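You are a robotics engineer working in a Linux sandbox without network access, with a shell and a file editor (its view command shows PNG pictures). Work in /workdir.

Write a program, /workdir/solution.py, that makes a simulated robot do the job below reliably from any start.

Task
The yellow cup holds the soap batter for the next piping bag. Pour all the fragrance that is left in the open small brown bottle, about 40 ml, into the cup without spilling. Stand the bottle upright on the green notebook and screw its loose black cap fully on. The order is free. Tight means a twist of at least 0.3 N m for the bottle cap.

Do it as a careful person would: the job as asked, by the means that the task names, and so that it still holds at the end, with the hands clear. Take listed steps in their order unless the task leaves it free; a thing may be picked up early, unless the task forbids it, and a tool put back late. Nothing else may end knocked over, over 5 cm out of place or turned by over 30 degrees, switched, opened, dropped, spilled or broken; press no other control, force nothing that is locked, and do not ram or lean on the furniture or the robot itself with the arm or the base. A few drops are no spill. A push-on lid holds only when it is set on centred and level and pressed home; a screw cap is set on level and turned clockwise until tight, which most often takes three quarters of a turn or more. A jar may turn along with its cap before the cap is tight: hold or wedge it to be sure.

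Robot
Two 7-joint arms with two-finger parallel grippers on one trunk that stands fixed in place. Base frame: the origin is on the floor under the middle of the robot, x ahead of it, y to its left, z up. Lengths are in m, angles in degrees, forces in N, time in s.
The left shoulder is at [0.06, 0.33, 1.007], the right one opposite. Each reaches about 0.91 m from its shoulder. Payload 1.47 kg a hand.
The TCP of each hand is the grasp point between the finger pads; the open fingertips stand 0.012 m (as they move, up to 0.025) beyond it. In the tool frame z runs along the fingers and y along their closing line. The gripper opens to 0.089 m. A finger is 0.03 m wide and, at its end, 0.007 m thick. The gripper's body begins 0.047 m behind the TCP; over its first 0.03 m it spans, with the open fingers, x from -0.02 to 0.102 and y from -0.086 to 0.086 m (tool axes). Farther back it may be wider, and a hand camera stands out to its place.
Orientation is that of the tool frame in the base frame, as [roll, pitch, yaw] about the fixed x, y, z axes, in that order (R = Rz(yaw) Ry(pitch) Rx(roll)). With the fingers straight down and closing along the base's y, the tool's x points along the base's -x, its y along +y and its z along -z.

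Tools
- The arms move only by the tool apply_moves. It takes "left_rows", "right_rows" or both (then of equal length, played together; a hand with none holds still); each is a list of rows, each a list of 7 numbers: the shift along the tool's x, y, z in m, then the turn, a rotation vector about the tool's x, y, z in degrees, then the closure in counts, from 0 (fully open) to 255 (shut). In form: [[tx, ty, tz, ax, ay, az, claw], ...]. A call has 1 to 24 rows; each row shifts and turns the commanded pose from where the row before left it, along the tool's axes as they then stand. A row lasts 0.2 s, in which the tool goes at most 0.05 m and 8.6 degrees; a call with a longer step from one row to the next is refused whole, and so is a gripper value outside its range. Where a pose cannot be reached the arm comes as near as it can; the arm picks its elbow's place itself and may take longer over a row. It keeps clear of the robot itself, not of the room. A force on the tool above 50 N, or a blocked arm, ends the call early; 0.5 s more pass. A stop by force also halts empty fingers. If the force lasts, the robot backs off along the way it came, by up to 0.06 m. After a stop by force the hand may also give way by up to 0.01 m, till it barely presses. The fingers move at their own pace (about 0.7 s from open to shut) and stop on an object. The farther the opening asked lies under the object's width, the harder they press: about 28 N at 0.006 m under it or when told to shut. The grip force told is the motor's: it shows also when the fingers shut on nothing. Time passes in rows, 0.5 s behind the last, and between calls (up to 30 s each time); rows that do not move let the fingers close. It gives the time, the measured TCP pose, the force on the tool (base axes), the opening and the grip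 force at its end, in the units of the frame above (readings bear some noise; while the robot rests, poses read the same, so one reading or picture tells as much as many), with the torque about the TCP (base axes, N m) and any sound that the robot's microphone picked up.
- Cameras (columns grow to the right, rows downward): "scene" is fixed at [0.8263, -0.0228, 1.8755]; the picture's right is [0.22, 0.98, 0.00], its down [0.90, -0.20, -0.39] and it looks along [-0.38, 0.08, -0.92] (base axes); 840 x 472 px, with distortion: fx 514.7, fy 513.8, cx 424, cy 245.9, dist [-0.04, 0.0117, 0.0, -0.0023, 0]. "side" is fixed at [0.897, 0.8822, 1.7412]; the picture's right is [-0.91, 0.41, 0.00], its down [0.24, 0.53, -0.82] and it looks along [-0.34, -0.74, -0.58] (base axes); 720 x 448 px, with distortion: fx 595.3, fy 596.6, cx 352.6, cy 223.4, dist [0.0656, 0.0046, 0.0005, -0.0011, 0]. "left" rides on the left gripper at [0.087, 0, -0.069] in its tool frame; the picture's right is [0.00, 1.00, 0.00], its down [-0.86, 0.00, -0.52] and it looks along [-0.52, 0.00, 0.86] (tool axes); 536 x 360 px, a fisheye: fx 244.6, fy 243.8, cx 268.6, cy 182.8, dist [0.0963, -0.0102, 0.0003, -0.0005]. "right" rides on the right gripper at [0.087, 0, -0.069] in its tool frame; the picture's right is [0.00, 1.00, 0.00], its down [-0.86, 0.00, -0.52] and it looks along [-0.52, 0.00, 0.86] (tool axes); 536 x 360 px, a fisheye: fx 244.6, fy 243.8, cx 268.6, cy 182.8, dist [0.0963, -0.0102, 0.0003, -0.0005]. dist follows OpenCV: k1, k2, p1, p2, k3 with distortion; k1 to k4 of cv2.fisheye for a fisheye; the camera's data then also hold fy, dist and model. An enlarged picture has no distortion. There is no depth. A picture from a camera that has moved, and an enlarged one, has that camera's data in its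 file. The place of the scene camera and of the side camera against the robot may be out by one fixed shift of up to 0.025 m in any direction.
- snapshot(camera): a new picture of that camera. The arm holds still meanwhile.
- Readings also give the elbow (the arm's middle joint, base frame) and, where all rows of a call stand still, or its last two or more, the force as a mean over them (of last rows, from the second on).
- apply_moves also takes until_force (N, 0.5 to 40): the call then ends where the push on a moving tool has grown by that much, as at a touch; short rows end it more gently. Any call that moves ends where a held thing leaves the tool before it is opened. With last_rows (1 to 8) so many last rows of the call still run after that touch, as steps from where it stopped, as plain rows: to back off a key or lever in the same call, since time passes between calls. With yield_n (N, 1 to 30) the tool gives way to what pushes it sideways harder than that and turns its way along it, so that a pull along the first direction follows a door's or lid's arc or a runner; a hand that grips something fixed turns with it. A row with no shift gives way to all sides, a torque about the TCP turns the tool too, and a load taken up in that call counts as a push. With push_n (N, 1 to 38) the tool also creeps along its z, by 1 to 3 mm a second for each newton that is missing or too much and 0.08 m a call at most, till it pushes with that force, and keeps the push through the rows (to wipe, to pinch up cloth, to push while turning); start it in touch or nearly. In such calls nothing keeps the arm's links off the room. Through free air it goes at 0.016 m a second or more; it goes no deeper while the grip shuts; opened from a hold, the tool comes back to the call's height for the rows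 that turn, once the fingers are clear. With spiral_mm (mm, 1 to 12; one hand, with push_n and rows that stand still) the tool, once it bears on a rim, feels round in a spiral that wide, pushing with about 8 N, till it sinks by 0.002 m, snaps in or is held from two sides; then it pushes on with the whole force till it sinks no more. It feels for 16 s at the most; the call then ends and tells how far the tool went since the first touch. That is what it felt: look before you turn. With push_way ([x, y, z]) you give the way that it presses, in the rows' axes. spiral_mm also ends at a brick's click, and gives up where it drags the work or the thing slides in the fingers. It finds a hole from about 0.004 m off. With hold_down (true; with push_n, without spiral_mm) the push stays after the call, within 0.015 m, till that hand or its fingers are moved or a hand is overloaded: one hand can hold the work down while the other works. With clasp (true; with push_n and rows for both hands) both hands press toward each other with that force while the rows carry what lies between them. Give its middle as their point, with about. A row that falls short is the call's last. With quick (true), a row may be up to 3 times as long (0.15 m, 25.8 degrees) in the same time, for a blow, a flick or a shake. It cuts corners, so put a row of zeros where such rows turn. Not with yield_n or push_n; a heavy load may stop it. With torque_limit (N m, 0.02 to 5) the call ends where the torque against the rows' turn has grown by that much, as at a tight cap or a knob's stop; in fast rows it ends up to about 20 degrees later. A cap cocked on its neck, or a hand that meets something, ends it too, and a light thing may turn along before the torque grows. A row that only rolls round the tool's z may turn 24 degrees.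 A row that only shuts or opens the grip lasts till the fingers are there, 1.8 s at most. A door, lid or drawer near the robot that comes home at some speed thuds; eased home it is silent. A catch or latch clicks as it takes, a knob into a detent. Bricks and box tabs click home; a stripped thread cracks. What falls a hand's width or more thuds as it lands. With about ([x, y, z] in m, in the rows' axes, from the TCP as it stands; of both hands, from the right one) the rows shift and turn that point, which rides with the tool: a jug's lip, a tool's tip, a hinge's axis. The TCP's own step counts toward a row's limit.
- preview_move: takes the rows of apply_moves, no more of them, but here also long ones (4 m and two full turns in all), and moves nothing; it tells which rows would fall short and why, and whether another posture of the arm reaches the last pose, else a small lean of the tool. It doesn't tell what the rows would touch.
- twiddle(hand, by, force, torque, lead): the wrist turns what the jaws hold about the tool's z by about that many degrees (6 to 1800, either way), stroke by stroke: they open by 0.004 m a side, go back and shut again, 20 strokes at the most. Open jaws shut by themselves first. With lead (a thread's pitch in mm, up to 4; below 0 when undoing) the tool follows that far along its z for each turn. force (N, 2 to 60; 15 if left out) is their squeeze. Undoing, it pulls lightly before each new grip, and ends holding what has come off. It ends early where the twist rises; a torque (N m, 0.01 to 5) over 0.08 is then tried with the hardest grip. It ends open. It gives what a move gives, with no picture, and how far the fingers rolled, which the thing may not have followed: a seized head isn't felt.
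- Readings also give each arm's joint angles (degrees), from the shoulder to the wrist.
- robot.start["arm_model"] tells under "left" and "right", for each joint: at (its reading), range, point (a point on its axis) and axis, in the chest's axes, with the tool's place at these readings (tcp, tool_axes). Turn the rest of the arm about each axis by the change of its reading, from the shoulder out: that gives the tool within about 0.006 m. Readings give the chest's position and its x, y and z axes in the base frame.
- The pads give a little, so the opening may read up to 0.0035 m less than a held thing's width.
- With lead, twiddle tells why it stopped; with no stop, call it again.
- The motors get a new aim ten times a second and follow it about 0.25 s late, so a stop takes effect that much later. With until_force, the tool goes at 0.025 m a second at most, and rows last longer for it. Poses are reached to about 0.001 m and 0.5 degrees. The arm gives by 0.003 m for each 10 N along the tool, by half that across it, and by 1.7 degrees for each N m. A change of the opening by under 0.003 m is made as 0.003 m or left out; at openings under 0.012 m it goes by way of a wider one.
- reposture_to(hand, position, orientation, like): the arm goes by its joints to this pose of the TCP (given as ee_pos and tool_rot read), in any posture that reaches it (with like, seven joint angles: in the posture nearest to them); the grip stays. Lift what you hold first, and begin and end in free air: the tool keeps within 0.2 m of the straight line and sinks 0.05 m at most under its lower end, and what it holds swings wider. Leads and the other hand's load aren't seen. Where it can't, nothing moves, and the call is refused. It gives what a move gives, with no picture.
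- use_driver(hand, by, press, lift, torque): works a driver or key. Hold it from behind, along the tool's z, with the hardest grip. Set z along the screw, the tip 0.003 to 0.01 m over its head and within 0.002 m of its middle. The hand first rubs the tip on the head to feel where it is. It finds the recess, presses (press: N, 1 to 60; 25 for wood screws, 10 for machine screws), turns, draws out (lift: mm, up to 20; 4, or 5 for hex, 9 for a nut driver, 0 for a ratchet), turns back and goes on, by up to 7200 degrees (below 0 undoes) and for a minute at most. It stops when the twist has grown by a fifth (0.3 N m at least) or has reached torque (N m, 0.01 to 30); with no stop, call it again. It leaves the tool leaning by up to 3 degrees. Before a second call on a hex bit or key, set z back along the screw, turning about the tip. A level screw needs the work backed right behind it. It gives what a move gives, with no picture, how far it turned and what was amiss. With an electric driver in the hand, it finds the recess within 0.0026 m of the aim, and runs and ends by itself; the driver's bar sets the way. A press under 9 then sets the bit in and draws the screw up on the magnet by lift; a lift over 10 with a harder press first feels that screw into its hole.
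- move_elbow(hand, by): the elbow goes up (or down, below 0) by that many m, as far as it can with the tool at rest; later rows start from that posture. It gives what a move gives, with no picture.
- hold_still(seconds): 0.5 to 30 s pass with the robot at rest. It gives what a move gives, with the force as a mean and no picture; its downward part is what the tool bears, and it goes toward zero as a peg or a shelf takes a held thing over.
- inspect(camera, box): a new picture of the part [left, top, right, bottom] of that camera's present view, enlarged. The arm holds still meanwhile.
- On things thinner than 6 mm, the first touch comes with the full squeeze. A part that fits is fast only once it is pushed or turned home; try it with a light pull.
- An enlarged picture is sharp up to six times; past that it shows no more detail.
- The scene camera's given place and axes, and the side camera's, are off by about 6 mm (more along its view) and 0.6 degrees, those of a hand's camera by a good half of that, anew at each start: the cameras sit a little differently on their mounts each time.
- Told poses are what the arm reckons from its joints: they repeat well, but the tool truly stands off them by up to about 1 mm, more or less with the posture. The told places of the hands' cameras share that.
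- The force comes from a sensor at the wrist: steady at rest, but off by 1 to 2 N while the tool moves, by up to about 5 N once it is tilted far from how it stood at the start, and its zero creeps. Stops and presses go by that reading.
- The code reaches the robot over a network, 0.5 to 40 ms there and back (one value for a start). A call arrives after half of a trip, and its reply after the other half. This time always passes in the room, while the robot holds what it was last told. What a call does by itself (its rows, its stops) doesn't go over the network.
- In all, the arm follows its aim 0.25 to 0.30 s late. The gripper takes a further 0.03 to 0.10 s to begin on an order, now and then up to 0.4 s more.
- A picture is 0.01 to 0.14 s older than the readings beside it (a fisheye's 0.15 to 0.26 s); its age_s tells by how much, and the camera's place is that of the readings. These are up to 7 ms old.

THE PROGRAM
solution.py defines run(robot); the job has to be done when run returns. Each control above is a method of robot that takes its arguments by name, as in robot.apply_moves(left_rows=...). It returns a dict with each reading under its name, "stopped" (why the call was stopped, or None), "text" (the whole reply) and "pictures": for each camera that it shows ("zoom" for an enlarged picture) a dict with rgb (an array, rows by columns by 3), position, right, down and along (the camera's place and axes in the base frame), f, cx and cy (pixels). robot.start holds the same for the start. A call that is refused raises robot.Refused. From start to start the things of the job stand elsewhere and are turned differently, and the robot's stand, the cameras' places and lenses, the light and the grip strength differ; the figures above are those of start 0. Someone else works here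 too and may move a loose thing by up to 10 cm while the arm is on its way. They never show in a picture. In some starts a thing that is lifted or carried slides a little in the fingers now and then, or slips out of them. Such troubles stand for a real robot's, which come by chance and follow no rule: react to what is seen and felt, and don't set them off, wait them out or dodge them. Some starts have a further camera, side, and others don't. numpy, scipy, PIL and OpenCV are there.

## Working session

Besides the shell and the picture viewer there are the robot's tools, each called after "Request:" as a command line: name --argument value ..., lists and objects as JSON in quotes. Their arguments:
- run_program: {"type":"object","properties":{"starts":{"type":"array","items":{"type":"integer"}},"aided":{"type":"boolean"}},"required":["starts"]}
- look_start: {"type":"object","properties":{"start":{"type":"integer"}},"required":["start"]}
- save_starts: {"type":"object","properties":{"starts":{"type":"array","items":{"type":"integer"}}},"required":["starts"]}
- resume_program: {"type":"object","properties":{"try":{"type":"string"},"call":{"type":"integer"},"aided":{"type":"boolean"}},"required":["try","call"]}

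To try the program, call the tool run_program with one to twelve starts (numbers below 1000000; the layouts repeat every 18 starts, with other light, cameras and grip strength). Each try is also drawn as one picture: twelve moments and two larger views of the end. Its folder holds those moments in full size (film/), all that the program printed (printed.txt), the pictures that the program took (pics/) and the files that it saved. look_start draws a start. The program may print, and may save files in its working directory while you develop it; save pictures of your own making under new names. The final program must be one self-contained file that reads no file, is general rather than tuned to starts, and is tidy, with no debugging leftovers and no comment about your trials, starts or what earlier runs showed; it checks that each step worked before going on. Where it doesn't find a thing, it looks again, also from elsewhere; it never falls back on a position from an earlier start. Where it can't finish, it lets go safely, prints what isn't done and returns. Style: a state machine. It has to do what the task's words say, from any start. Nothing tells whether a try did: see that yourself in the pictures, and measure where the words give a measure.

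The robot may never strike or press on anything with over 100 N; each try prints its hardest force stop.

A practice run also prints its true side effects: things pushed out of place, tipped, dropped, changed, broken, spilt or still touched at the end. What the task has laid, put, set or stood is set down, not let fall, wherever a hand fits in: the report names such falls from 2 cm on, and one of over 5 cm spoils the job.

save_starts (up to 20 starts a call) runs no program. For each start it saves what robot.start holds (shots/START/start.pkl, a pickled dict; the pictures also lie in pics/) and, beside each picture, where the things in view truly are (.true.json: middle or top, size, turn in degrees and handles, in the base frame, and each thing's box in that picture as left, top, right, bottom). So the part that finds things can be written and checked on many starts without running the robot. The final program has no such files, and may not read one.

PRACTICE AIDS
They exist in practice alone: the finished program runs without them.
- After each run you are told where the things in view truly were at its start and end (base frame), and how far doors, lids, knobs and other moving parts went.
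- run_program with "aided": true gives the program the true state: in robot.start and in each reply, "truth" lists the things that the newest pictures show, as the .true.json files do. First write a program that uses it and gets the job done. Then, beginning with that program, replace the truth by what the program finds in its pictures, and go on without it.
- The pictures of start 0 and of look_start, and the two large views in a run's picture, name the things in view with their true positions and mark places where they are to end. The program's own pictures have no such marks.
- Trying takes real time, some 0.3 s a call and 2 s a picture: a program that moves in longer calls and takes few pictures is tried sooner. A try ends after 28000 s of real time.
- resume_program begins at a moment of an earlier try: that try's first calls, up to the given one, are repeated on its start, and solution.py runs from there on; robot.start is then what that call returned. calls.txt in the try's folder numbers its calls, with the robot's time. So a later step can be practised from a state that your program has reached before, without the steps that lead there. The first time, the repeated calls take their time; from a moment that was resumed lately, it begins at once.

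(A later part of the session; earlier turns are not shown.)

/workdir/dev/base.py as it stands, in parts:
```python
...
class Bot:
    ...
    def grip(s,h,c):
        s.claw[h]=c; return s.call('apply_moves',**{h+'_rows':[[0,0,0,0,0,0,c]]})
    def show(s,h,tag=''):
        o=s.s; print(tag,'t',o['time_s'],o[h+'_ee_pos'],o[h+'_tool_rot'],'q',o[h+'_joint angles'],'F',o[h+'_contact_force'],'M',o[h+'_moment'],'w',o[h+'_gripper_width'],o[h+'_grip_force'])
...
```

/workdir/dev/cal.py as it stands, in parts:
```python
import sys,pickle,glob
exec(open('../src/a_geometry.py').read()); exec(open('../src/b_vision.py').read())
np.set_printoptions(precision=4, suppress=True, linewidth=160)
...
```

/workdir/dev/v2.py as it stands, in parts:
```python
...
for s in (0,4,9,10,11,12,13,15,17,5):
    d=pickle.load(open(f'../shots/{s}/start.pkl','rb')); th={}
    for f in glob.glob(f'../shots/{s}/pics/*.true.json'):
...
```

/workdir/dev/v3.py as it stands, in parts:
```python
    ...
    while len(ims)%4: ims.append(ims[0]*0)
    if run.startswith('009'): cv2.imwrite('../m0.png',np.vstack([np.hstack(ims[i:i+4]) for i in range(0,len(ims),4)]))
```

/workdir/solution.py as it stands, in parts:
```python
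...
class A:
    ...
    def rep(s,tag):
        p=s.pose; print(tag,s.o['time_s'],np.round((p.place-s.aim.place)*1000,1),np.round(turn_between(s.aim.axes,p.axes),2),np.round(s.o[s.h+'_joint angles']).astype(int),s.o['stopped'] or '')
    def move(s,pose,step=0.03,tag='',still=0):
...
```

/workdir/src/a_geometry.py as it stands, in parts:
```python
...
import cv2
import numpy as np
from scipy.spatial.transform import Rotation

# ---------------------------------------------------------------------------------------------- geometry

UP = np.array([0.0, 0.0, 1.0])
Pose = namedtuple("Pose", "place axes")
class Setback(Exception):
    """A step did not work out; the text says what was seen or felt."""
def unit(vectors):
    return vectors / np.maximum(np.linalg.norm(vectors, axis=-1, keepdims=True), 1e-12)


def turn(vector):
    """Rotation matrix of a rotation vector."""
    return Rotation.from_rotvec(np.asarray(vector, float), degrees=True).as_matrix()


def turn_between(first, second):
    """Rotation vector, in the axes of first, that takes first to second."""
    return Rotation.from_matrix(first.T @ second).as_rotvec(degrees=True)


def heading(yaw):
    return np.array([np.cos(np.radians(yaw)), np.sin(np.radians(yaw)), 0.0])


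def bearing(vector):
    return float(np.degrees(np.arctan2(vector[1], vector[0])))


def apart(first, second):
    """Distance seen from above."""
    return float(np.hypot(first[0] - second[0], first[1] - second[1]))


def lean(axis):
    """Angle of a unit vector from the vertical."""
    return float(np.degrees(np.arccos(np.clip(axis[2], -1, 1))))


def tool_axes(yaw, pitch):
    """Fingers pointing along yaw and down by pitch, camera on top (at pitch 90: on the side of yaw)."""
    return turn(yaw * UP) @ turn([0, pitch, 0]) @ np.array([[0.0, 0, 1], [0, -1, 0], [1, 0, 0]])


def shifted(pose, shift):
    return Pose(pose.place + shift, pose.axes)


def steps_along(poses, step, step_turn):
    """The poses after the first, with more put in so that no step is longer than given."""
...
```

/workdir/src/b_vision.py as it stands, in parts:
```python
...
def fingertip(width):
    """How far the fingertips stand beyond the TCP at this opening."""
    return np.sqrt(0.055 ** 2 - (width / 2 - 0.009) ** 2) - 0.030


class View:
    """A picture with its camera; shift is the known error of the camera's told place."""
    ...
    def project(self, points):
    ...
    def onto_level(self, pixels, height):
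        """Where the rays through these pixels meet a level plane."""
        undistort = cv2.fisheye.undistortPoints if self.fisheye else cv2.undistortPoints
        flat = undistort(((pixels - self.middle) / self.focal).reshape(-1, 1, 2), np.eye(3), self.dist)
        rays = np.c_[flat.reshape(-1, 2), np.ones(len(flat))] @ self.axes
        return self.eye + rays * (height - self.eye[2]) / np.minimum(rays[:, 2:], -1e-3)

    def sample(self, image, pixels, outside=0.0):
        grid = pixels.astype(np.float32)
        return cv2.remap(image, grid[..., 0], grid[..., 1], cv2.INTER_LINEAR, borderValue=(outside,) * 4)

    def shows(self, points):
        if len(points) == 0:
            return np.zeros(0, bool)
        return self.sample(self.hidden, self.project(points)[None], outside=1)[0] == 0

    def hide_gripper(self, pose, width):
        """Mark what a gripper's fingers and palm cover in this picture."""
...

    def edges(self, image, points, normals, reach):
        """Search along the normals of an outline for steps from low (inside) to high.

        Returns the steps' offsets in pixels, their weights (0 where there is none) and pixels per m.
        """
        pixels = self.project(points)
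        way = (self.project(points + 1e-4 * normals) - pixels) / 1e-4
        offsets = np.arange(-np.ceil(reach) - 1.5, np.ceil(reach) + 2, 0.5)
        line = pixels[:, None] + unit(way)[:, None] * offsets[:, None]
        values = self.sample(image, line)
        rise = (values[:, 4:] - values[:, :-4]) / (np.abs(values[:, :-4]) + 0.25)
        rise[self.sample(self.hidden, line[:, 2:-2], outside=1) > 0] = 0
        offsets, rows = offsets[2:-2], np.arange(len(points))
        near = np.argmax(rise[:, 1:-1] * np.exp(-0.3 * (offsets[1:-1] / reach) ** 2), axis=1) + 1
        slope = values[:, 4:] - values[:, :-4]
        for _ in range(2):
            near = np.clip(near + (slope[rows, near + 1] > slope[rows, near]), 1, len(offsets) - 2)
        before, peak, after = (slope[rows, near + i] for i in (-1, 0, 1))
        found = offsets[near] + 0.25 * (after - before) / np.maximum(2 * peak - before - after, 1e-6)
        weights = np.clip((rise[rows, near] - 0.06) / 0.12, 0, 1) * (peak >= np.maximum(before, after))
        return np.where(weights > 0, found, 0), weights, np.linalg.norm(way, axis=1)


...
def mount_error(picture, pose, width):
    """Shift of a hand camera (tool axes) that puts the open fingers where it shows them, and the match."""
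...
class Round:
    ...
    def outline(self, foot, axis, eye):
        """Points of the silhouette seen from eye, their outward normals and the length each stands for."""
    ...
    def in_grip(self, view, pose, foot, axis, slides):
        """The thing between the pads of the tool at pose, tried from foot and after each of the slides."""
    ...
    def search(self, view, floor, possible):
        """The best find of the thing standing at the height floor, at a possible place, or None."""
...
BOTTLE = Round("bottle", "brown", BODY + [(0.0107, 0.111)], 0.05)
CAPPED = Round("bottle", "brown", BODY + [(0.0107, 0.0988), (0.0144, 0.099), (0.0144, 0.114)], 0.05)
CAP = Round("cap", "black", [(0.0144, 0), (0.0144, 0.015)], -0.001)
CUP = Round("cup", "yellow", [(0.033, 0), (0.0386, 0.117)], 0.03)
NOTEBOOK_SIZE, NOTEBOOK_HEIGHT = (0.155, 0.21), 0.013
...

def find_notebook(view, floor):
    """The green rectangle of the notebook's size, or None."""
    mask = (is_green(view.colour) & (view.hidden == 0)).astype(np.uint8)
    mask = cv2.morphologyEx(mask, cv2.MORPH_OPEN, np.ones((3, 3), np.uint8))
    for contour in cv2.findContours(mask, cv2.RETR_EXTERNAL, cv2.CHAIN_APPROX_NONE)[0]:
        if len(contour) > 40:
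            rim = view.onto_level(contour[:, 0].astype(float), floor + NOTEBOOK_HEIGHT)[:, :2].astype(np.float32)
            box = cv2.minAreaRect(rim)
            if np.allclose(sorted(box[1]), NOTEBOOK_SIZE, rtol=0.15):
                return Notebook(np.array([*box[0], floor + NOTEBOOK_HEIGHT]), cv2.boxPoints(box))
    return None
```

View /workdir/m0.png

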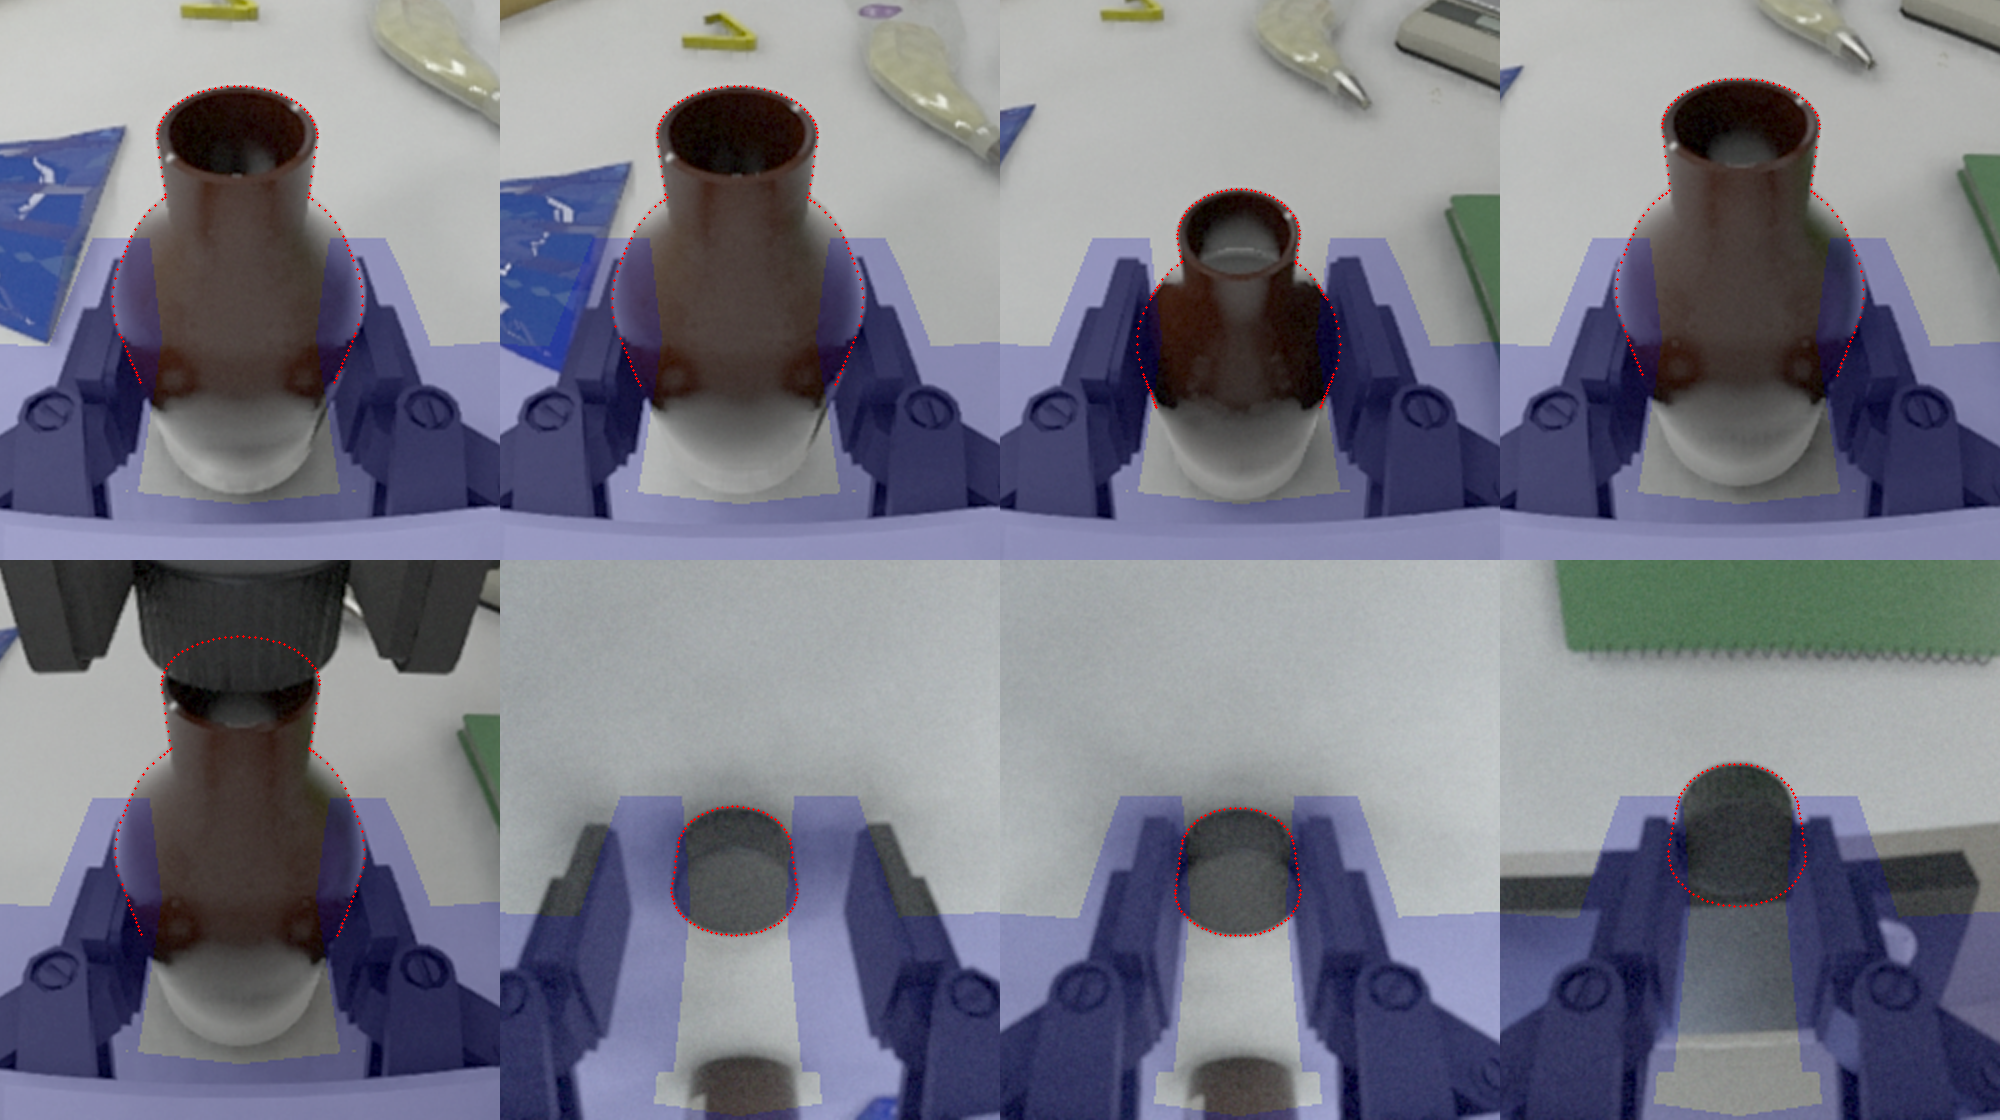

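```bash
cd /workdir; cut -c1-190 runs/009_start2/printed.txt | sed "s/'size.*'yaw/'yaw/"; echo; cut -c1-190 runs/006_start0/printed.txt | sed "s/'size.*'yaw/'yaw/" | head -20; cat dev/t6.py dev/t7.py | head -70
```

```text
 t 4.2 [0.4999, 0.0505, 1.0211] [-179.9, 0.0, 179.9] q [52.1, 21.7, -14.5, 80.4, 5.4, 78.6, -142.3] F [0.0, 0.0, 0.1] M [0.0, 0.0, 0.0] w 0.0539 0.1
STOP stopped in row 6 (right hand): the force on the tool changed by as much as was asked; the commanded pose now lies on the row's line, as far along as the tool got
table t 9.0 [0.5001, 0.015, 0.924] [-179.9, 0.0, 179.9] q [52.5, 19.8, -16.6, 99.4, 6.2, 61.7, -146.0] F [0.1, 0.0, 0.7] M [-0.01, 0.01, 0.0] w 0.0 22.6
 t 14.7 [0.4996, 0.0509, 0.929] [-180.0, 0.1, 179.9] q [52.4, 23.7, -13.9, 92.7, 6.1, 64.3, -142.9] F [-0.3, -0.1, 0.0] M [0.01, -0.04, -0.01] w 0.0545 0.1
 t 15.8 [0.4996, 0.051, 0.929] [-180.0, 0.1, 179.9] q [52.5, 23.7, -13.9, 92.7, 6.1, 64.3, -142.9] F [-0.2, -0.2, 0.0] M [0.03, -0.04, -0.01] w 0.0287 28.0
 t 20.3 [0.4995, -0.2, 0.9995] [-180.0, 0.0, 179.9] q [38.4, -3.5, -21.3, 115.3, -1.4, 68.0, -162.3] F [0.2, 0.2, -0.2] M [-0.03, 0.03, -0.01] w 0.0287 27.8
 t 26.9 [0.4993, -0.2, 1.0608] [-179.9, -0.2, -5.0] q [29.5, -4.5, -12.5, 106.4, -1.0, 77.7, 22.3] F [0.2, 0.0, -0.2] M [0.0, 0.02, -0.02] w 0.0287 27.9
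    {'name': 'fragrance bottle', 'centre': [0.633, 0.053, 0.956], 'yaw': 16.0, 'tilt': 0, 'foot_top_z': [0.9, 1.012]}
    {'name': 'bottle cap', 'centre': [0.507, -0.2, 1.033], 'yaw': 74.0, 'tilt': 2, 'foot_top_z': [1.025, 1.042]}
 t 32.8 [0.5573, 0.0602, 1.0787] [-179.1, -75.1, -5.9] q [26.9, -9.2, 7.2, 131.3, -115.6, 31.1, 128.4] F [0.1, 0.5, 0.0] M [-0.02, 0.01, -0.08] w 0.0887 0.0
grip t 38.0 [0.6272, 0.0545, 0.9483] [-179.7, -74.9, -5.2] q [25.3, 14.7, 7.2, 123.1, -136.0, 40.6, 149.4] F [-0.1, 0.7, -0.3] M [-0.03, -0.05, -0.09] w 0.0476 27.6
    {'name': 'fragrance bottle', 'centre': [0.634, 0.055, 0.956], 'yaw': 17.0, 'tilt': 0, 'foot_top_z': [0.9, 1.012]}
    {'name': 'bottle cap', 'centre': [0.507, -0.2, 1.033], 'yaw': 74.0, 'tilt': 2, 'foot_top_z': [1.024, 1.041]}
    {'name': 'fragrance bottle', 'centre': [0.634, 0.054, 0.982], 'yaw': 17.0, 'tilt': 0, 'foot_top_z': [0.926, 1.038]}
    {'name': 'bottle cap', 'centre': [0.507, -0.2, 1.033], 'yaw': 74.0, 'tilt': 2, 'foot_top_z': [1.024, 1.041]}
    {'name': 'fragrance bottle', 'centre': [0.564, -0.019, 0.956], 'yaw': 32.0, 'tilt': 0, 'foot_top_z': [0.9, 1.012]}
    {'name': 'bottle cap', 'centre': [0.507, -0.2, 1.033], 'yaw': 74.0, 'tilt': 2, 'foot_top_z': [1.024, 1.041]}
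STOP stopped in row 3 (left hand): the force on the tool changed by as much as was asked; the commanded pose now lies on the row's line, as far along as the tool got
down t 41.8 [0.5536, -0.0192, 0.9742] [-179.9, -75.4, -5.3] q [32.7, 9.8, 13.6, 126.8, -120.1, 48.0, 140.3] F [0.2, 0.7, 0.5] M [0.0, -0.11, -0.05] w 0.0455 27.7
regrip t 45.3 [0.5548, -0.0195, 0.9484] [178.8, -74.6, -3.9] q [32.7, 13.0, 13.8, 126.7, -121.9, 49.5, 143.3] F [-0.1, 0.6, -0.1] M [-0.02, -0.01, -0.09] w 0.0455 27.5
    {'name': 'fragrance bottle', 'centre': [0.563, -0.019, 0.956], 'yaw': 32.0, 'tilt': 0, 'foot_top_z': [0.9, 1.012]}
    {'name': 'bottle cap', 'centre': [0.507, -0.2, 1.033], 'yaw': 74.0, 'tilt': 2, 'foot_top_z': [1.024, 1.041]}
 t 47.9 [0.5632, -0.0186, 1.0608] [-179.9, -0.2, -4.9] q [35.6, 24.3, -5.4, 69.6, 2.1, 86.0, 35.4] F [0.1, 0.0, 0.0] M [0.01, 0.0, 0.0] w 0.0287 27.8
 t 48.8 [0.5632, -0.0198, 1.047] [-179.9, 0.3, -4.9] q [35.4, 24.1, -5.3, 72.0, 2.4, 84.2, 35.2] F [0.1, -0.1, 0.0] M [0.01, 0.02, 0.0] w 0.0287 28.5
    {'name': 'fragrance bottle', 'centre': [0.563, -0.019, 0.956], 'yaw': 32.0, 'tilt': 0, 'foot_top_z': [0.9, 1.012]}
    {'name': 'bottle cap', 'centre': [0.573, -0.02, 1.021], 'yaw': 73.0, 'tilt': 1, 'foot_top_z': [1.012, 1.029]}
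    {'name': 'fragrance bottle', 'centre': [0.563, -0.019, 0.956], 'yaw': 32.0, 'tilt': 0, 'foot_top_z': [0.9, 1.012]}
    {'name': 'bottle cap', 'centre': [0.573, -0.02, 1.021], 'yaw': 73.0, 'tilt': 1, 'foot_top_z': [1.012, 1.029]}

 t 7.2 [0.6873, 0.0271, 1.0813] [179.8, -75.0, 0.3] q [23.1, 15.0, 8.8, 103.7, -109.4, 33.2, 119.5] F [0.0, 0.2, 0.0] M [0.0, 0.0, -0.02] w 0.0888 0.0
 t 9.0 [0.687, 0.0265, 0.9521] [179.7, -75.0, 0.3] q [24.3, 25.8, 9.4, 107.6, -126.1, 41.9, 139.3] F [-0.1, 0.0, 0.0] M [0.01, -0.02, 0.0] w 0.0888 0.0
 t 10.8 [0.7571, 0.0278, 0.9509] [179.9, -75.0, 0.2] q [21.3, 36.3, 8.6, 91.5, -125.7, 36.2, 134.2] F [-0.5, 0.1, 0.6] M [0.0, 0.03, -0.02] w 0.0888 0.0
grip t 12.5 [0.7574, 0.0279, 0.951] [179.9, -74.9, 0.2] q [21.3, 36.3, 8.6, 91.4, -125.7, 36.1, 134.1] F [-0.1, 0.1, 0.4] M [0.0, 0.02, -0.01] w 0.0455 28.2
 t 13.9 [0.7569, 0.0271, 0.982] [179.8, -74.9, 0.3] q [20.9, 33.6, 8.8, 91.2, -122.1, 34.3, 129.9] F [-0.3, 0.0, -1.3] M [0.01, -0.01, 0.01] w 0.0455 28.0
[-0.3, 0.1, -1.4] [0.0, -0.01, -0.01]
[-0.3, 0.1, -1.2] [0.0, 0.01, -0.01]
[-0.3, 0.1, -1.5] [0.0, -0.03, -0.01]
 t 29.4 [0.7564, 0.0265, 1.1017] [-179.9, -75.0, -0.6] q [18.8, 25.7, 10.0, 87.1, -104.5, 28.5, 109.3] F [-0.4, 0.2, -1.1] M [0.0, 0.02, -0.02] w 0.0455 28.1
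STOP stopped in row 9 (left hand): the held thing left the tool; the commanded pose is now the measured one
 t 31.6 [0.6735, 0.1614, 1.1064] [-179.9, -75.1, 11.4] q [15.3, 2.5, 6.5, 115.5, -106.4, 33.6, 118.6] F [-0.5, 0.0, -0.1] M [0.02, -0.03, 0.02] w 0.0 22.0
[-0.3, 0.2, 0.1] [-0.01, -0.02, -0.03]
[-0.3, 0.2, 0.2] [-0.01, -0.01, -0.03]
[-0.3, 0.1, 0.0] [0.0, -0.04, -0.02]
30 t 48.1 [0.6386, 0.2322, 1.096] [-113.9, -56.9, -46.9] q [14.0, -4.2, 6.5, 125.6, -105.0, 43.5, 91.8] F [-0.4, 0.1, 0.2] M [0.0, 0.02, -0.03] w 0.0 22.7
60 t 53.1 [0.6342, 0.2485, 1.0625] [-98.8, -28.9, -57.4] q [14.8, -0.1, 8.3, 128.8, -110.0, 55.6, 71.5] F [-0.4, -0.2, 0.0] M [0.02, -0.01, -0.03] w 0.0 22.7
75 t 57.0 [0.6327, 0.2531, 1.0592] [-93.7, -14.5, -59.4] q [15.4, 1.6, 8.9, 129.9, -113.1, 61.4, 60.8] F [-0.4, 0.3, 0.3] M [-0.01, 0.03, -0.07] w 0.0 22.4
82 t 60.2 [0.6326, 0.2528, 1.0598] [-92.2, -7.9, -59.7] q [15.8, 2.2, 9.1, 130.1, -113.8, 63.4, 55.0] F [-0.4, 0.3, 0.1] M [0.01, 0.01, -0.07] w 0.0 22.5
88 t 63.5 [0.6333, 0.2522, 1.0637] [-90.2, -1.8, -60.1] q [16.0, 2.6, 9.2, 130.3, -115.4, 65.3, 50.1] F [-0.3, 0.4, 0.2] M [0.0, 0.01, -0.08] w 0.0 22.7
94 t 66.7 [0.6339, 0.2502, 1.0694] [-89.1, 3.8, -60.0] q [16.3, 2.6, 9.3, 130.1, -115.8, 66.3, 44.5] F [-0.3, 0.3, 0.1] M [0.01, 0.01, -0.08] w 0.0 22.3
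OFF=[0.0,0.0,0]
def tr(b,cam='left'):
    o=b.call('snapshot',camera=cam); b.keep(o,'c'+cam)
    B,K=truth(o,'fragrance bottle'),truth(o,'bottle cap')
    print('   B',B['centre'],B['yaw'],B['tilt'],'K',K and (K['centre'],K['yaw'],K['tilt'],K['foot_top_z']))
    return np.array(B['centre']),np.array(K['centre']) if K else None
def extra(o): print('   ',o['stopped'],{k:v for k,v in o.items() if not k.startswith(('left_','right_','chest','time','text','truth','pictures','stopped'))})

def run(robot):
    b=Bot(robot); b.claw={'left':255,'right':120}
    b.call('hold_still',seconds=0.5)
    B,K=tr(b)
    P=np.array([B[0],B[1],1.028])
    for i in range(4):
        b.grip('right',135); b.go('right',P,down_rot(-185+35),turn=8)
        b.grip('right',255); b.show('right','grip')
        o=b.call('apply_moves',right_rows=[[0,0,0,0,0,5,255]]*14,torque_limit=0.2); b.show('right',i); print(o['stopped']); B,K=tr(b)
    b.grip('right',135); b.go('right',P,down_rot(-185+35),turn=8); b.grip('right',255)
    for i in range(30):
        o=b.call('apply_moves',right_rows=[[0,0,0,0,0,2,255]]+[[0,0,0,0,0,0,255]]*3)
        print(i,o['right_tool_rot'],o['right_moment'],o['left_moment'],o['right_contact_force'],truth(o,'bottle cap')['yaw'],truth(o,'fragrance bottle')['yaw'],o['right_gripper_width'],o['stopped'],[k for k in o if not k.startswith(('left','right','chest','time','text','truth','pictures','stopped'))])
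    tr(b)
OFF=[0.0,0.0,0]
def tr(b,cam='left'):
    o=b.call('snapshot',camera=cam); b.keep(o,'c'+cam)
    B,K=truth(o,'fragrance bottle'),truth(o,'bottle cap')
    print('   B',B['centre'],B['yaw'],B['tilt'],'K',K and (K['centre'],K['yaw'],K['tilt'],K['foot_top_z']))
    return np.array(B['centre']),np.array(K['centre']) if K else None
def extra(o): print('   ',o['stopped'],{k:v for k,v in o.items() if not k.startswith(('left_','right_','chest','time','text','truth','pictures','stopped'))})


def run(robot):
    b=Bot(robot); b.claw={'left':255,'right':255}
    B,K=tr(b)
    P=np.array([B[0],B[1],1.028])
    b.grip('right',135); b.go('right',P,down_rot(-185+35),turn=8); b.grip('right',255)
    for i in range(16):
        o=b.call('apply_moves',right_rows=[[0,0,0,0,0,2,255]]+[[0,0,0,0,0,0,255]]*3)
        print(i,o['right_tool_rot'],o['right_moment'],o['left_moment'],o['right_contact_force'],truth(o,'bottle cap')['yaw'],truth(o,'fragrance bottle')['yaw'],o['right_gripper_width'],o['stopped'],[k for k in o if not k.startswith(('left','right','chest','time','text','truth','pictures','stopped'))])
        if o['right_moment'][2]>0.62: break
    tr(b)
```

```bash
cd /workdir/src; python - <<'E'
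s=open('a_geometry.py').read()
s=s.replace("import numpy as np\n","import numpy as np\nfrom scipy.sparse import coo_matrix\nfrom scipy.sparse.csgraph import dijkstra\n")
open('a_geometry.py','w').write(s)
s=open('b_vision.py').read()
s=s.replace('''    def edges(self,''','''    def hide_balls(self, balls):
        """Mark what these balls (rows of middle and radius) cover in this picture."""
        for ball, pixel in zip(balls, self.project(balls[:, :3])):
            depth = (ball[:3] - self.eye) @ self.axes[2]
            if depth > ball[3]:
                cv2.circle(self.hidden, np.round(pixel).astype(int).tolist(), int(ball[3] * self.focal[0] / depth), 1, -1)

    def edges(self,''')
open('b_vision.py','w').write(s)
E
cat > c_arm.py <<'E'
# -------------------------------------------------------------------------------------------------- arms

SIDE_POSTURE = [25, 10, 12, 115, -88, 55, 115]     # fingers near level, wrist high above the hand
DOWN_POSTURE = [38, 20, -8, 80, 3, 80, 25]         # fingers down, camera away from the robot
HAND_BALLS = np.array([[0, 0, -0.247, 0.04], [0, 0, -0.19, 0.04], [0, 0, -0.14, 0.04],
                       [0, 0.025, -0.10, 0.032], [0, -0.025, -0.10, 0.032],
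                       [0, 0.03, -0.068, 0.024], [0, -0.03, -0.068, 0.024],
                       [0.093, 0, -0.08, 0.022], [0.06, 0, -0.10, 0.015],
                       [-0.046, 0, -0.095, 0.019], [-0.046, 0, -0.115, 0.019]])
FINGER_BALLS = np.array([[0, 0.028, -0.08, 0.017], [0, 0.016, -0.052, 0.018], [0.007, 0.004, -0.03, 0.011],
                         [-0.007, 0.004, -0.03, 0.011], [0.007, 0.003, -0.01, 0.01], [-0.007, 0.003, -0.01, 0.01]])
OPEN = 0.089
Load = namedtuple("Load", "thing foot axis")    # what a hand holds, in its tool frame


class Link:
    """The robot, with its latest readings."""

    def __init__(self, robot):
        self.robot, self.readings = robot, robot.start

    def call(self, name, **arguments):
        try:
            reply = getattr(self.robot, name)(**arguments)
        except self.robot.Refused as refusal:
            raise Setback(f"{name} was refused: {refusal}") from refusal
        if "left_ee_pos" in reply:
            self.readings = reply
        return reply

    def picture(self, camera):
        return self.call("snapshot", camera=camera)["pictures"][camera]


class Chain:
    """An arm's joints, to foresee which postures a way leads through."""

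    def __init__(self, start, hand):
        model = start["arm_model"][hand]
        chest, chest_axes = np.array(start["chest position"]), np.array(start["chest axes"]).T
        self.rest = np.array(model["at"], float)
        self.limits = np.array(model["range"], float) + [14, -14]
        self.points = np.array(model["point"]) @ chest_axes.T + chest
        self.axes = unit(np.array(model["axis"]) @ chest_axes.T)
        self.tool = Pose(chest_axes @ model["tcp"] + chest, chest_axes @ np.array(model["tool_axes"]).T)
        self.cross = np.array([np.cross(np.eye(3), axis) for axis in self.axes])

    def forward(self, joints):
        """The tool's pose, and a point on each joint's axis with that axis."""
        angles = np.radians(joints - self.rest)[:, None, None]
        turns = np.eye(3) + np.sin(angles) * self.cross + (1 - np.cos(angles)) * (self.cross @ self.cross)
        rotation, shift, points, axes = np.eye(3), np.zeros(3), np.empty((7, 3)), np.empty((7, 3))
        for i in range(7):
            points[i], axes[i] = rotation @ self.points[i] + shift, rotation @ self.axes[i]
            rotation = rotation @ turns[i]
            shift = points[i] - rotation @ self.points[i]
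        return Pose(rotation @ self.tool.place + shift, rotation @ self.tool.axes), points, axes

    def solve(self, pose, joints, rounds=40):
        """The posture near joints that reaches pose well within the joints' ranges, or None."""
        joints = np.array(joints, float)
        for _ in range(rounds):
            now, points, axes = self.forward(joints)
            miss = np.r_[pose.place - now.place, 0.3 * now.axes @ np.radians(turn_between(now.axes, pose.axes))]
            if np.linalg.norm(miss) < 1e-3:
                return joints if np.all((joints > self.limits[:, 0]) & (joints < self.limits[:, 1])) else None
            jacobian = np.vstack([np.cross(axes, now.place - points).T, 0.3 * axes.T])
            change = np.degrees(jacobian.T @ np.linalg.solve(jacobian @ jacobian.T + 1e-4 * np.eye(6), miss))
            joints = joints + change * min(1, 20 / np.abs(change).max())
        return None

    def balls(self, joints, width):
        """Balls (rows of middle and radius) that together enclose forearm and hand; the hand's come last."""
        pose, points, axes = self.forward(joints)
        elbow, wrist = points[3], points[4]
        forearm = [[*elbow + (wrist - elbow) * share, 0.06] for share in (0, 0.25, 0.5, 0.75)]
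        forearm += [[*wrist + axes[5] * reach, 0.05] for reach in (-0.05, 0, 0.05)]
        finger = FINGER_BALLS + [0, width / 2, fingertip(width), 0]
        hand = np.vstack([HAND_BALLS, finger, finger * [1, -1, 1, 1]])
        return np.vstack([forearm, np.c_[pose.place + hand[:, :3] @ pose.axes.T, hand[:, 3]]])


class Arm:
    """One arm with its gripper and its camera."""

    def __init__(self, link, hand):
        self.link, self.hand, self.side = link, hand, 1 if hand == "left" else -1
        self.chain = Chain(link.readings, hand)
        self.aim, self.claw, self.load = self.pose, 0, None
        self.mount, self.mount_match = np.zeros(3), 0.0

    def reading(self, name):
        return np.array(self.link.readings[f"{self.hand}_{name}"], float)

    @property
    def pose(self):
        return Pose(self.reading("ee_pos"), Rotation.from_euler("xyz", self.reading("tool_rot"), degrees=True).as_matrix())

    @property
    def joints(self):
        return self.reading("joint angles")

    @property
    def width(self):
        return float(self.reading("gripper_width"))

    @property
    def yaw(self):
        return bearing(np.cross(UP, self.aim.axes[:, 1]))

    def play(self, poses, step, step_turn, **options):
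        """Lead the tool through the poses; returns why it was stopped, or None."""
        way = steps_along([self.aim, *poses], step, step_turn)
        for first in range(0, len(way), 24):
            rows, aim = [], self.aim
            for pose in way[first:first + 24]:
                shift, twist = aim.axes.T @ (pose.place - aim.place), turn_between(aim.axes, pose.axes)
                rows.append([*shift.tolist(), *twist.tolist(), self.claw])
                aim = pose
            stopped = self.link.call("apply_moves", **{self.hand + "_rows": rows}, **options)["stopped"]
            self.aim = self.pose if stopped else aim
            if stopped:
                return stopped
        return None

    def move(self, *poses, step=0.03, step_turn=7):
        """Go through the poses and make sure of the arrival."""
        stopped = self.play(poses, step, step_turn)
        if stopped:
            raise Setback(stopped)
        self.check_arrival(poses[-1])

    def check_arrival(self, goal):
        pose = self.pose
        if np.linalg.norm(pose.place - goal.place) > 0.008 or np.linalg.norm(turn_between(pose.axes, goal.axes)) > 4:
            self.aim = pose
            raise Setback(f"the {self.hand} hand fell short of its pose")

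    def move_exactly(self, goal, step=0.01):
        """Go to the pose, then take out what the readings show to be left over."""
        self.move(goal, step=step)
        self.rest()
        pose = self.pose
        if np.linalg.norm(pose.place - goal.place) > 0.0007 or np.linalg.norm(turn_between(pose.axes, goal.axes)) > 0.5:
            self.aim = pose
            self.move(goal)

    def swing(self, goal, joints):
        """Go by the joints, through free air, to the pose in that posture."""
        angles = Rotation.from_matrix(goal.axes).as_euler("xyz", degrees=True)
        stopped = self.link.call("reposture_to", hand=self.hand, position=goal.place.tolist(),
                                 orientation=angles.tolist(), like=joints.tolist())["stopped"]
        self.aim = self.pose if stopped else goal
        if stopped:
            raise Setback(stopped)
        self.check_arrival(goal)

    def feel_down(self, depth):
        """Go down until something is touched, by depth at most; tells whether it was."""
        stopped = self.play([shifted(self.aim, -depth * UP)], 0.002, 7, until_force=3)
        if stopped and "left the tool" in stopped:
            raise Setback(stopped)
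        return bool(stopped)

    def open(self, width):
        self.load = None
        self.set_claw(max(0, round((OPEN - width) / OPEN * 255)))

    def set_claw(self, claw):
        self.claw = claw
        if self.link.call("apply_moves", **{self.hand + "_rows": [[0, 0, 0, 0, 0, 0, claw]]})["stopped"]:
            self.aim = self.pose

    def grasp(self, thing, foot):
        """Shut on the thing that stands at foot between the fingers."""
        self.set_claw(255)
        pose = self.pose
        self.load = Load(thing, pose.axes.T @ (foot - pose.place) * [1, 0, 1], pose.axes.T @ UP)
        if not self.has_hold():
            self.load = None
            raise Setback(f"the {self.hand} fingers shut to {self.width:.3f} m, not on the {thing.name}")

    def has_hold(self):
        return self.load is not None and -0.005 < self.width - 2 * self.load.thing.radius < 0.003

    def held(self):
        """Foot and axis of the load in the base frame."""
        pose = self.pose
        return pose.place + pose.axes @ self.load.foot, pose.axes @ self.load.axis

    def carrying(self, foot, yaw):
        """The pose in which the load stands upright at foot."""
        axes = tool_axes(yaw, np.degrees(np.arctan2(-self.load.axis[2], self.load.axis[0])))
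        return Pose(foot - axes @ self.load.foot, axes)

    def rest(self, seconds=0.5):
        self.link.call("hold_still", seconds=seconds)

    def mean(self, name, count):
        """Mean of a reading over so many short rests."""
        values = []
        for _ in range(count):
            self.rest()
            values.append(self.reading(name))
        return np.mean(values, axis=0)

    def look(self, picture=None):
        """The hand camera's view; its mount is checked against the fingers while they are open."""
        if picture is None:
            self.rest()
            picture = self.link.picture(self.hand)
        pose = self.pose
        if self.width > 0.07 and self.mount_match < 0.9:
            mount, match = mount_error(picture, pose, self.width)
            if match > max(self.mount_match, 0.5):
                self.mount, self.mount_match = mount, match
        view = View(picture, pose.axes @ self.mount)
        view.hide_gripper(pose, self.width)
        return view


E
cat > d_bench.py <<'E'
# ------------------------------------------------------------------------------------------- the counter

USUAL_COUNTER = 0.9    # height from which the counter's own is measured
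CELL = 0.01
CELLS = np.stack(np.meshgrid(np.arange(0.25, 0.95, CELL), np.arange(-0.6, 0.65, CELL), indexing="ij"), axis=-1)
BESIDE_CUP = 0.10      # distance at which the bottle passes the cup


def within_work(place):
    return bool(np.all((place[:2] > CELLS[0, 0]) & (place[:2] < CELLS[-1, -1])))


def cell_of(place):
    index = np.round((np.asarray(place)[..., :2] - CELLS[0, 0]) / CELL).astype(int)
    return tuple(np.moveaxis(np.clip(index, 0, np.array(CELLS.shape[:2]) - 1), -1, 0))


def from_segment(points, start, end):
    """Distance of the points from a segment, seen from above."""
    points, way = points[..., :2] - start[:2], (end - start)[:2]
    share = np.clip(points @ way / max(way @ way, 1e-9), 0, 1)
    return np.linalg.norm(points - share[..., None] * way, axis=-1)


class Bench:
    """What is known of the counter and of the things on it."""

    def __init__(self):
        self.height = USUAL_COUNTER
        self.feet = {}    # by name, of the round things that stand on the counter
        self.notebook = None
        self.bare = np.ones(CELLS.shape[:2], bool)

    def on_notebook(self, points, margin=0.0):
        """Which points lie over the notebook, grown by margin."""
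        corners = self.notebook.corners
        sides = np.array([corners[1] - corners[0], corners[2] - corners[1]])
        along = np.abs((points[..., :2] - self.notebook.middle[:2]) @ unit(sides).T)
        return np.all(along < np.linalg.norm(sides, axis=1) / 2 + margin, axis=-1)

    def ground(self, points, margin=0.0):
        """Height of the counter, or of the notebook, under the points."""
        if self.notebook is None:
            return self.height
        return self.height + NOTEBOOK_HEIGHT * self.on_notebook(points, margin)

    def standing(self, place):
        return np.array([place[0], place[1], self.ground(place)])

    def chart(self, view):
        """Note where the counter is bare, taking it to be so behind the things that are known."""
        points = np.dstack([CELLS, np.full(self.bare.shape, self.height)])
        colour = view.sample(view.colour, view.project(points))
        self.bare = (colour.min(axis=2) > 0.68) & (np.ptp(colour, axis=2) < 0.12)
        for thing in (BOTTLE, CUP, CAP):
            if thing.name in self.feet:
                foot = self.feet[thing.name]
                behind = view.onto_level(view.project(foot + thing.height * UP), self.height)[0]
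                self.bare |= from_segment(CELLS, foot, behind) < thing.radius + 0.02

    def room(self, avoid_notebook):
        """For each cell, its distance from the counter's edge and from whatever is in a low bottle's way."""
        free = self.bare & ~self.on_notebook(CELLS, 0.01) if avoid_notebook else self.bare | self.on_notebook(CELLS, 0.02)
        room = CELL * (cv2.distanceTransform(free.astype(np.uint8), cv2.DIST_L2, 5) - 0.5)
        for name, radius in (("cap", 0.02), ("cup", BESIDE_CUP - 0.04)):
            if name in self.feet:
                room = np.minimum(room, np.linalg.norm(CELLS - self.feet[name][:2], axis=2) - radius)
        return room

    def clearance(self, balls, feet):
        """Least distance of the balls from the standing things at feet, and from what lies flat."""
        middles, radii = balls[:, :3], balls[:, 3]
        tall, flat = 1.0, np.min(middles[:, 2] - radii - self.ground(middles, 0.02))
        for thing in (CAPPED, CUP, CAP):
            if thing.name in feet:
                offset = middles - feet[thing.name]
                outside = np.maximum([np.hypot(*offset[:, :2].T) - thing.radius, offset[:, 2] - thing.height], 0)
                gap = np.min(np.hypot(*outside) - radii)
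                tall, flat = (tall, min(flat, gap)) if thing is CAP else (min(tall, gap), flat)
        return tall, flat


class Routes:
    """The shortest ways for a bottle carried low from one place, clear of things and of the edge."""

    def __init__(self, bench, start, yaw, avoid_notebook):
        self.start, self.room = start[:2], bench.room(avoid_notebook)
        cup = bench.feet["cup"]
        # The hand follows behind the bottle, so the bottle cannot pass on the far side of the cup.
        shade = from_segment(CELLS, cup, cup + 0.4 * heading(yaw)) < 0.04
        self.cost = 1 + 1500 * np.maximum(0.04 - self.room, 0) + 50 * shade
        index = np.arange(self.cost.size).reshape(self.cost.shape)
        pairs = [(index[1:], index[:-1], 1), (index[:, 1:], index[:, :-1], 1),
                 (index[1:, 1:], index[:-1, :-1], 2 ** 0.5), (index[1:, :-1], index[:-1, 1:], 2 ** 0.5)]
        first, second = (np.concatenate([pair[i].ravel() for pair in pairs]) for i in (0, 1))
        lengths = np.concatenate([np.full(pair[0].size, pair[2] * CELL) for pair in pairs])
        graph = coo_matrix((lengths * (self.cost.flat[first] + self.cost.flat[second]) / 2, (first, second)),
                           shape=(index.size, index.size))
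        total, self.before = dijkstra(graph, False, index[cell_of(start)], return_predecessors=True)
        self.total = total.reshape(index.shape)

    def to(self, goal):
        """Points of the way to goal, about one cell apart."""
        trail = [np.ravel_multi_index(cell_of(goal), self.total.shape)]
        while self.before[trail[-1]] >= 0:
            trail.append(self.before[trail[-1]])
        points = np.vstack([self.start, CELLS.reshape(-1, 2)[trail[-2:0:-1]], goal[:2]])
        for _ in range(4):
            points[1:-1] = (points[:-2] + 2 * points[1:-1] + points[2:]) / 4
        return points


E
cat > e_job.py <<'E'
# ----------------------------------------------------------------------------------------------- the job

Grip = namedtuple("Grip", "pitch height yaws")    # of a side grip; the yaws are the left hand's, best first
CARRY_GRIP = Grip(20, 0.050, (20, 30, 10, 40, 0, 50, -10, 60, -20, 75, -30, 90, -45))
HOLD_GRIP = Grip(15, 0.049, (15, 25, 5, 35, -5, 45, 55))
GRIP_DEPTH = 0.007       # the bottle's axis lies so far beyond the TCP
SIDE_OPENING, CAP_OPENING, TWIST_OPENING = 0.075, 0.05, 0.042
APPROACH = ((0.12, 0.17), (0.075, 0.035), (0.0, 0.0))    # stops before a side grip: back from it and above it
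HIGH = 0.22              # the arms swing at this height over the counter, or higher
LIFT = 0.02              # the bottle is carried so far over the counter
POUR_YAWS = (55, 45, 65, 35, 75, 25, 85, 10, 100)
# The way of the bottle's mouth in pouring: tilt, distance left of the cup's axis, height over its foot.
POUR_WAY = np.array([[0, BESIDE_CUP, BOTTLE.height + LIFT], [20, 0.075, 0.145], [40, 0.046, 0.154], [60, 0.022, 0.158],
                     [75, 0.011, 0.158], [110, 0.008, 0.160], [130, 0.004, 0.168], [150, 0.0, 0.178]])
POUR_STOPS = ((35, 5), (60, 5), (76, 3), (92, 1.5), (106, 1.2), (125, 2), (150, 3))    # tilt, degrees a row
SEATED = 0.102           # height of the cap's rim over the bottle's foot when it rests on the thread
TWIST_HEIGHT = 0.126     # that of the TCP while it turns the cap
STROKE = 35              # the cap is turned from so far before the holding hand's yaw to so far behind it
TIGHT, TIGHT_ENOUGH = 0.43, 0.35    # N m
MOST_SETBACKS = 12


class Job:
    """The state machine: each state is a method that returns the next one."""

    def __init__(self, robot):
        self.link = Link(robot)
        self.left, self.right = Arm(self.link, "left"), Arm(self.link, "right")
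        self.bench = Bench()
        self.shifts = {name: np.zeros(3) for name in ("scene", "side") if name in robot.start["pictures"]}
        self.sighted = {}    # where the scene camera last saw each thing
        self.height_known = False
        self.poured = self.cap_on = self.tight = self.placed = False
        self.turned = 0.0
        self.pour_yaw = self.hold_yaw = self.cap_home = self.cap_axis = None

    def run(self):
        state, setbacks = self.begin, 0
        while state:
            try:
                state = state()
            except Setback as setback:
                print(f"{state.__name__}: {setback}")
                setbacks += 1
                if state == self.give_up:
                    break
                state = self.recover if setbacks < MOST_SETBACKS else self.give_up
        steps = {"pouring the fragrance": self.poured, "screwing the cap tight": self.tight,
                 "standing the bottle on the notebook": self.placed}
        undone = [step for step, done in steps.items() if not done]
        print("Not done: " + "; ".join(undone) + "." if undone else "The job is done.")

    @property
    def bottle(self):
        return CAPPED if self.cap_on else BOTTLE

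    # ---- states

    def begin(self):
        """Set the fixed cameras against the hands' cameras, which are placed more exactly."""
        pictures = self.link.robot.start["pictures"]
        hand_views = [arm.look(pictures.get(arm.hand)) for arm in (self.left, self.right)]
        near = [(thing, self.find(thing, view)) for view in hand_views for thing in (BOTTLE, CUP, CAP)]
        for camera in self.shifts:
            view = View(pictures[camera], 0.0)
            far = {thing: self.find(thing, view) for thing in (BOTTLE, CUP, CAP)}
            errors = [foot - far[thing] for thing, foot in near
                      if foot is not None and far[thing] is not None and apart(foot, far[thing]) < 0.06]
            if errors:
                self.shifts[camera] = np.median(errors, axis=0)
        return self.recover

    def recover(self):
        """Put down whatever is held and take the arms out of the way."""
        self.clear_away(self.right)
        self.clear_away(self.left)
        return self.survey

    def give_up(self):
        self.recover()

    def survey(self):
        """Find the things, and choose what is to be done next."""
        self.find_all()
        foot = self.bench.feet["bottle"]
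        self.placed = self.tight and apart(foot, self.bench.notebook.middle) < 0.035
        if self.placed:
            return None
        if self.tight and self.plan_grip(self.right, CARRY_GRIP, self.bench.feet):
            return self.take_capped_bottle
        if self.poured and not self.tight and self.suits_capping(foot):
            return self.hold_bottle if self.cap_on else self.take_cap
        return self.take_bottle

    def take_bottle(self):
        self.take_from_side(self.left, CARRY_GRIP)
        return self.carry_to_middle if self.poured else self.carry_to_cup

    def carry_to_cup(self):
        """Bring the bottle round the near side of the cup to its left, from where it is tilted."""
        arm, cup = self.left, self.bench.feet["cup"]
        routes = Routes(self.bench, arm.held()[0], 35, avoid_notebook=True)
        goals = {yaw: cup + BESIDE_CUP * heading(yaw + 90) for yaw in POUR_YAWS}
        for yaw in sorted(goals, key=lambda yaw: min(routes.room[cell_of(goals[yaw])], 0.03), reverse=True):
            way = self.low_way(arm, routes.to(goals[yaw]), yaw, LIFT)
            tilting = [self.pour_pose(yaw, tilt) for tilt in np.arange(10, POUR_WAY[-1, 0] + 1, 10)]
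            if self.margin(arm, way + tilting, arm.joints, arm.width, self.bench.feet) > 0:
                self.pour_yaw = yaw
                return self.pour if self.carry(arm, way, CARRY_GRIP) else self.carry_to_cup
        raise Setback("no way to the cup is clear")

    def pour(self):
        """Tilt the bottle over the cup until it has run dry, minding both at each stop."""
        arm, tilt = self.left, 0
        full = arm.mean("contact_force", 6)[2]
        try:
            for goal, pace in POUR_STOPS:
                way = [self.pour_pose(self.pour_yaw, angle) for angle in np.linspace(tilt, goal, 5)]
                arm.move(*way, step=0.012, step_turn=pace)
                tilt = goal
                view = arm.look()
                self.check_grip(arm, view)
                find = CUP.near(view, self.bench.feet["cup"], 0.008)
                if find and find.seen > 0.6:
                    self.bench.feet["cup"] = find.foot
                elif 55 < tilt < 80:
                    raise Setback("the cup is not under the bottle's mouth")
            arm.rest(4)
        finally:
            if arm.has_hold():
                self.right_bottle()
        self.check_grip(arm, arm.look())
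        lighter = arm.mean("contact_force", 6)[2] - full
        print("lighter", lighter)
        self.poured = True
        return self.carry_to_middle

    def carry_to_middle(self):
        """Stand the bottle on the nearest bare place where both hands can work on it."""
        arm = self.left
        routes = Routes(self.bench, arm.held()[0], 35, avoid_notebook=True)
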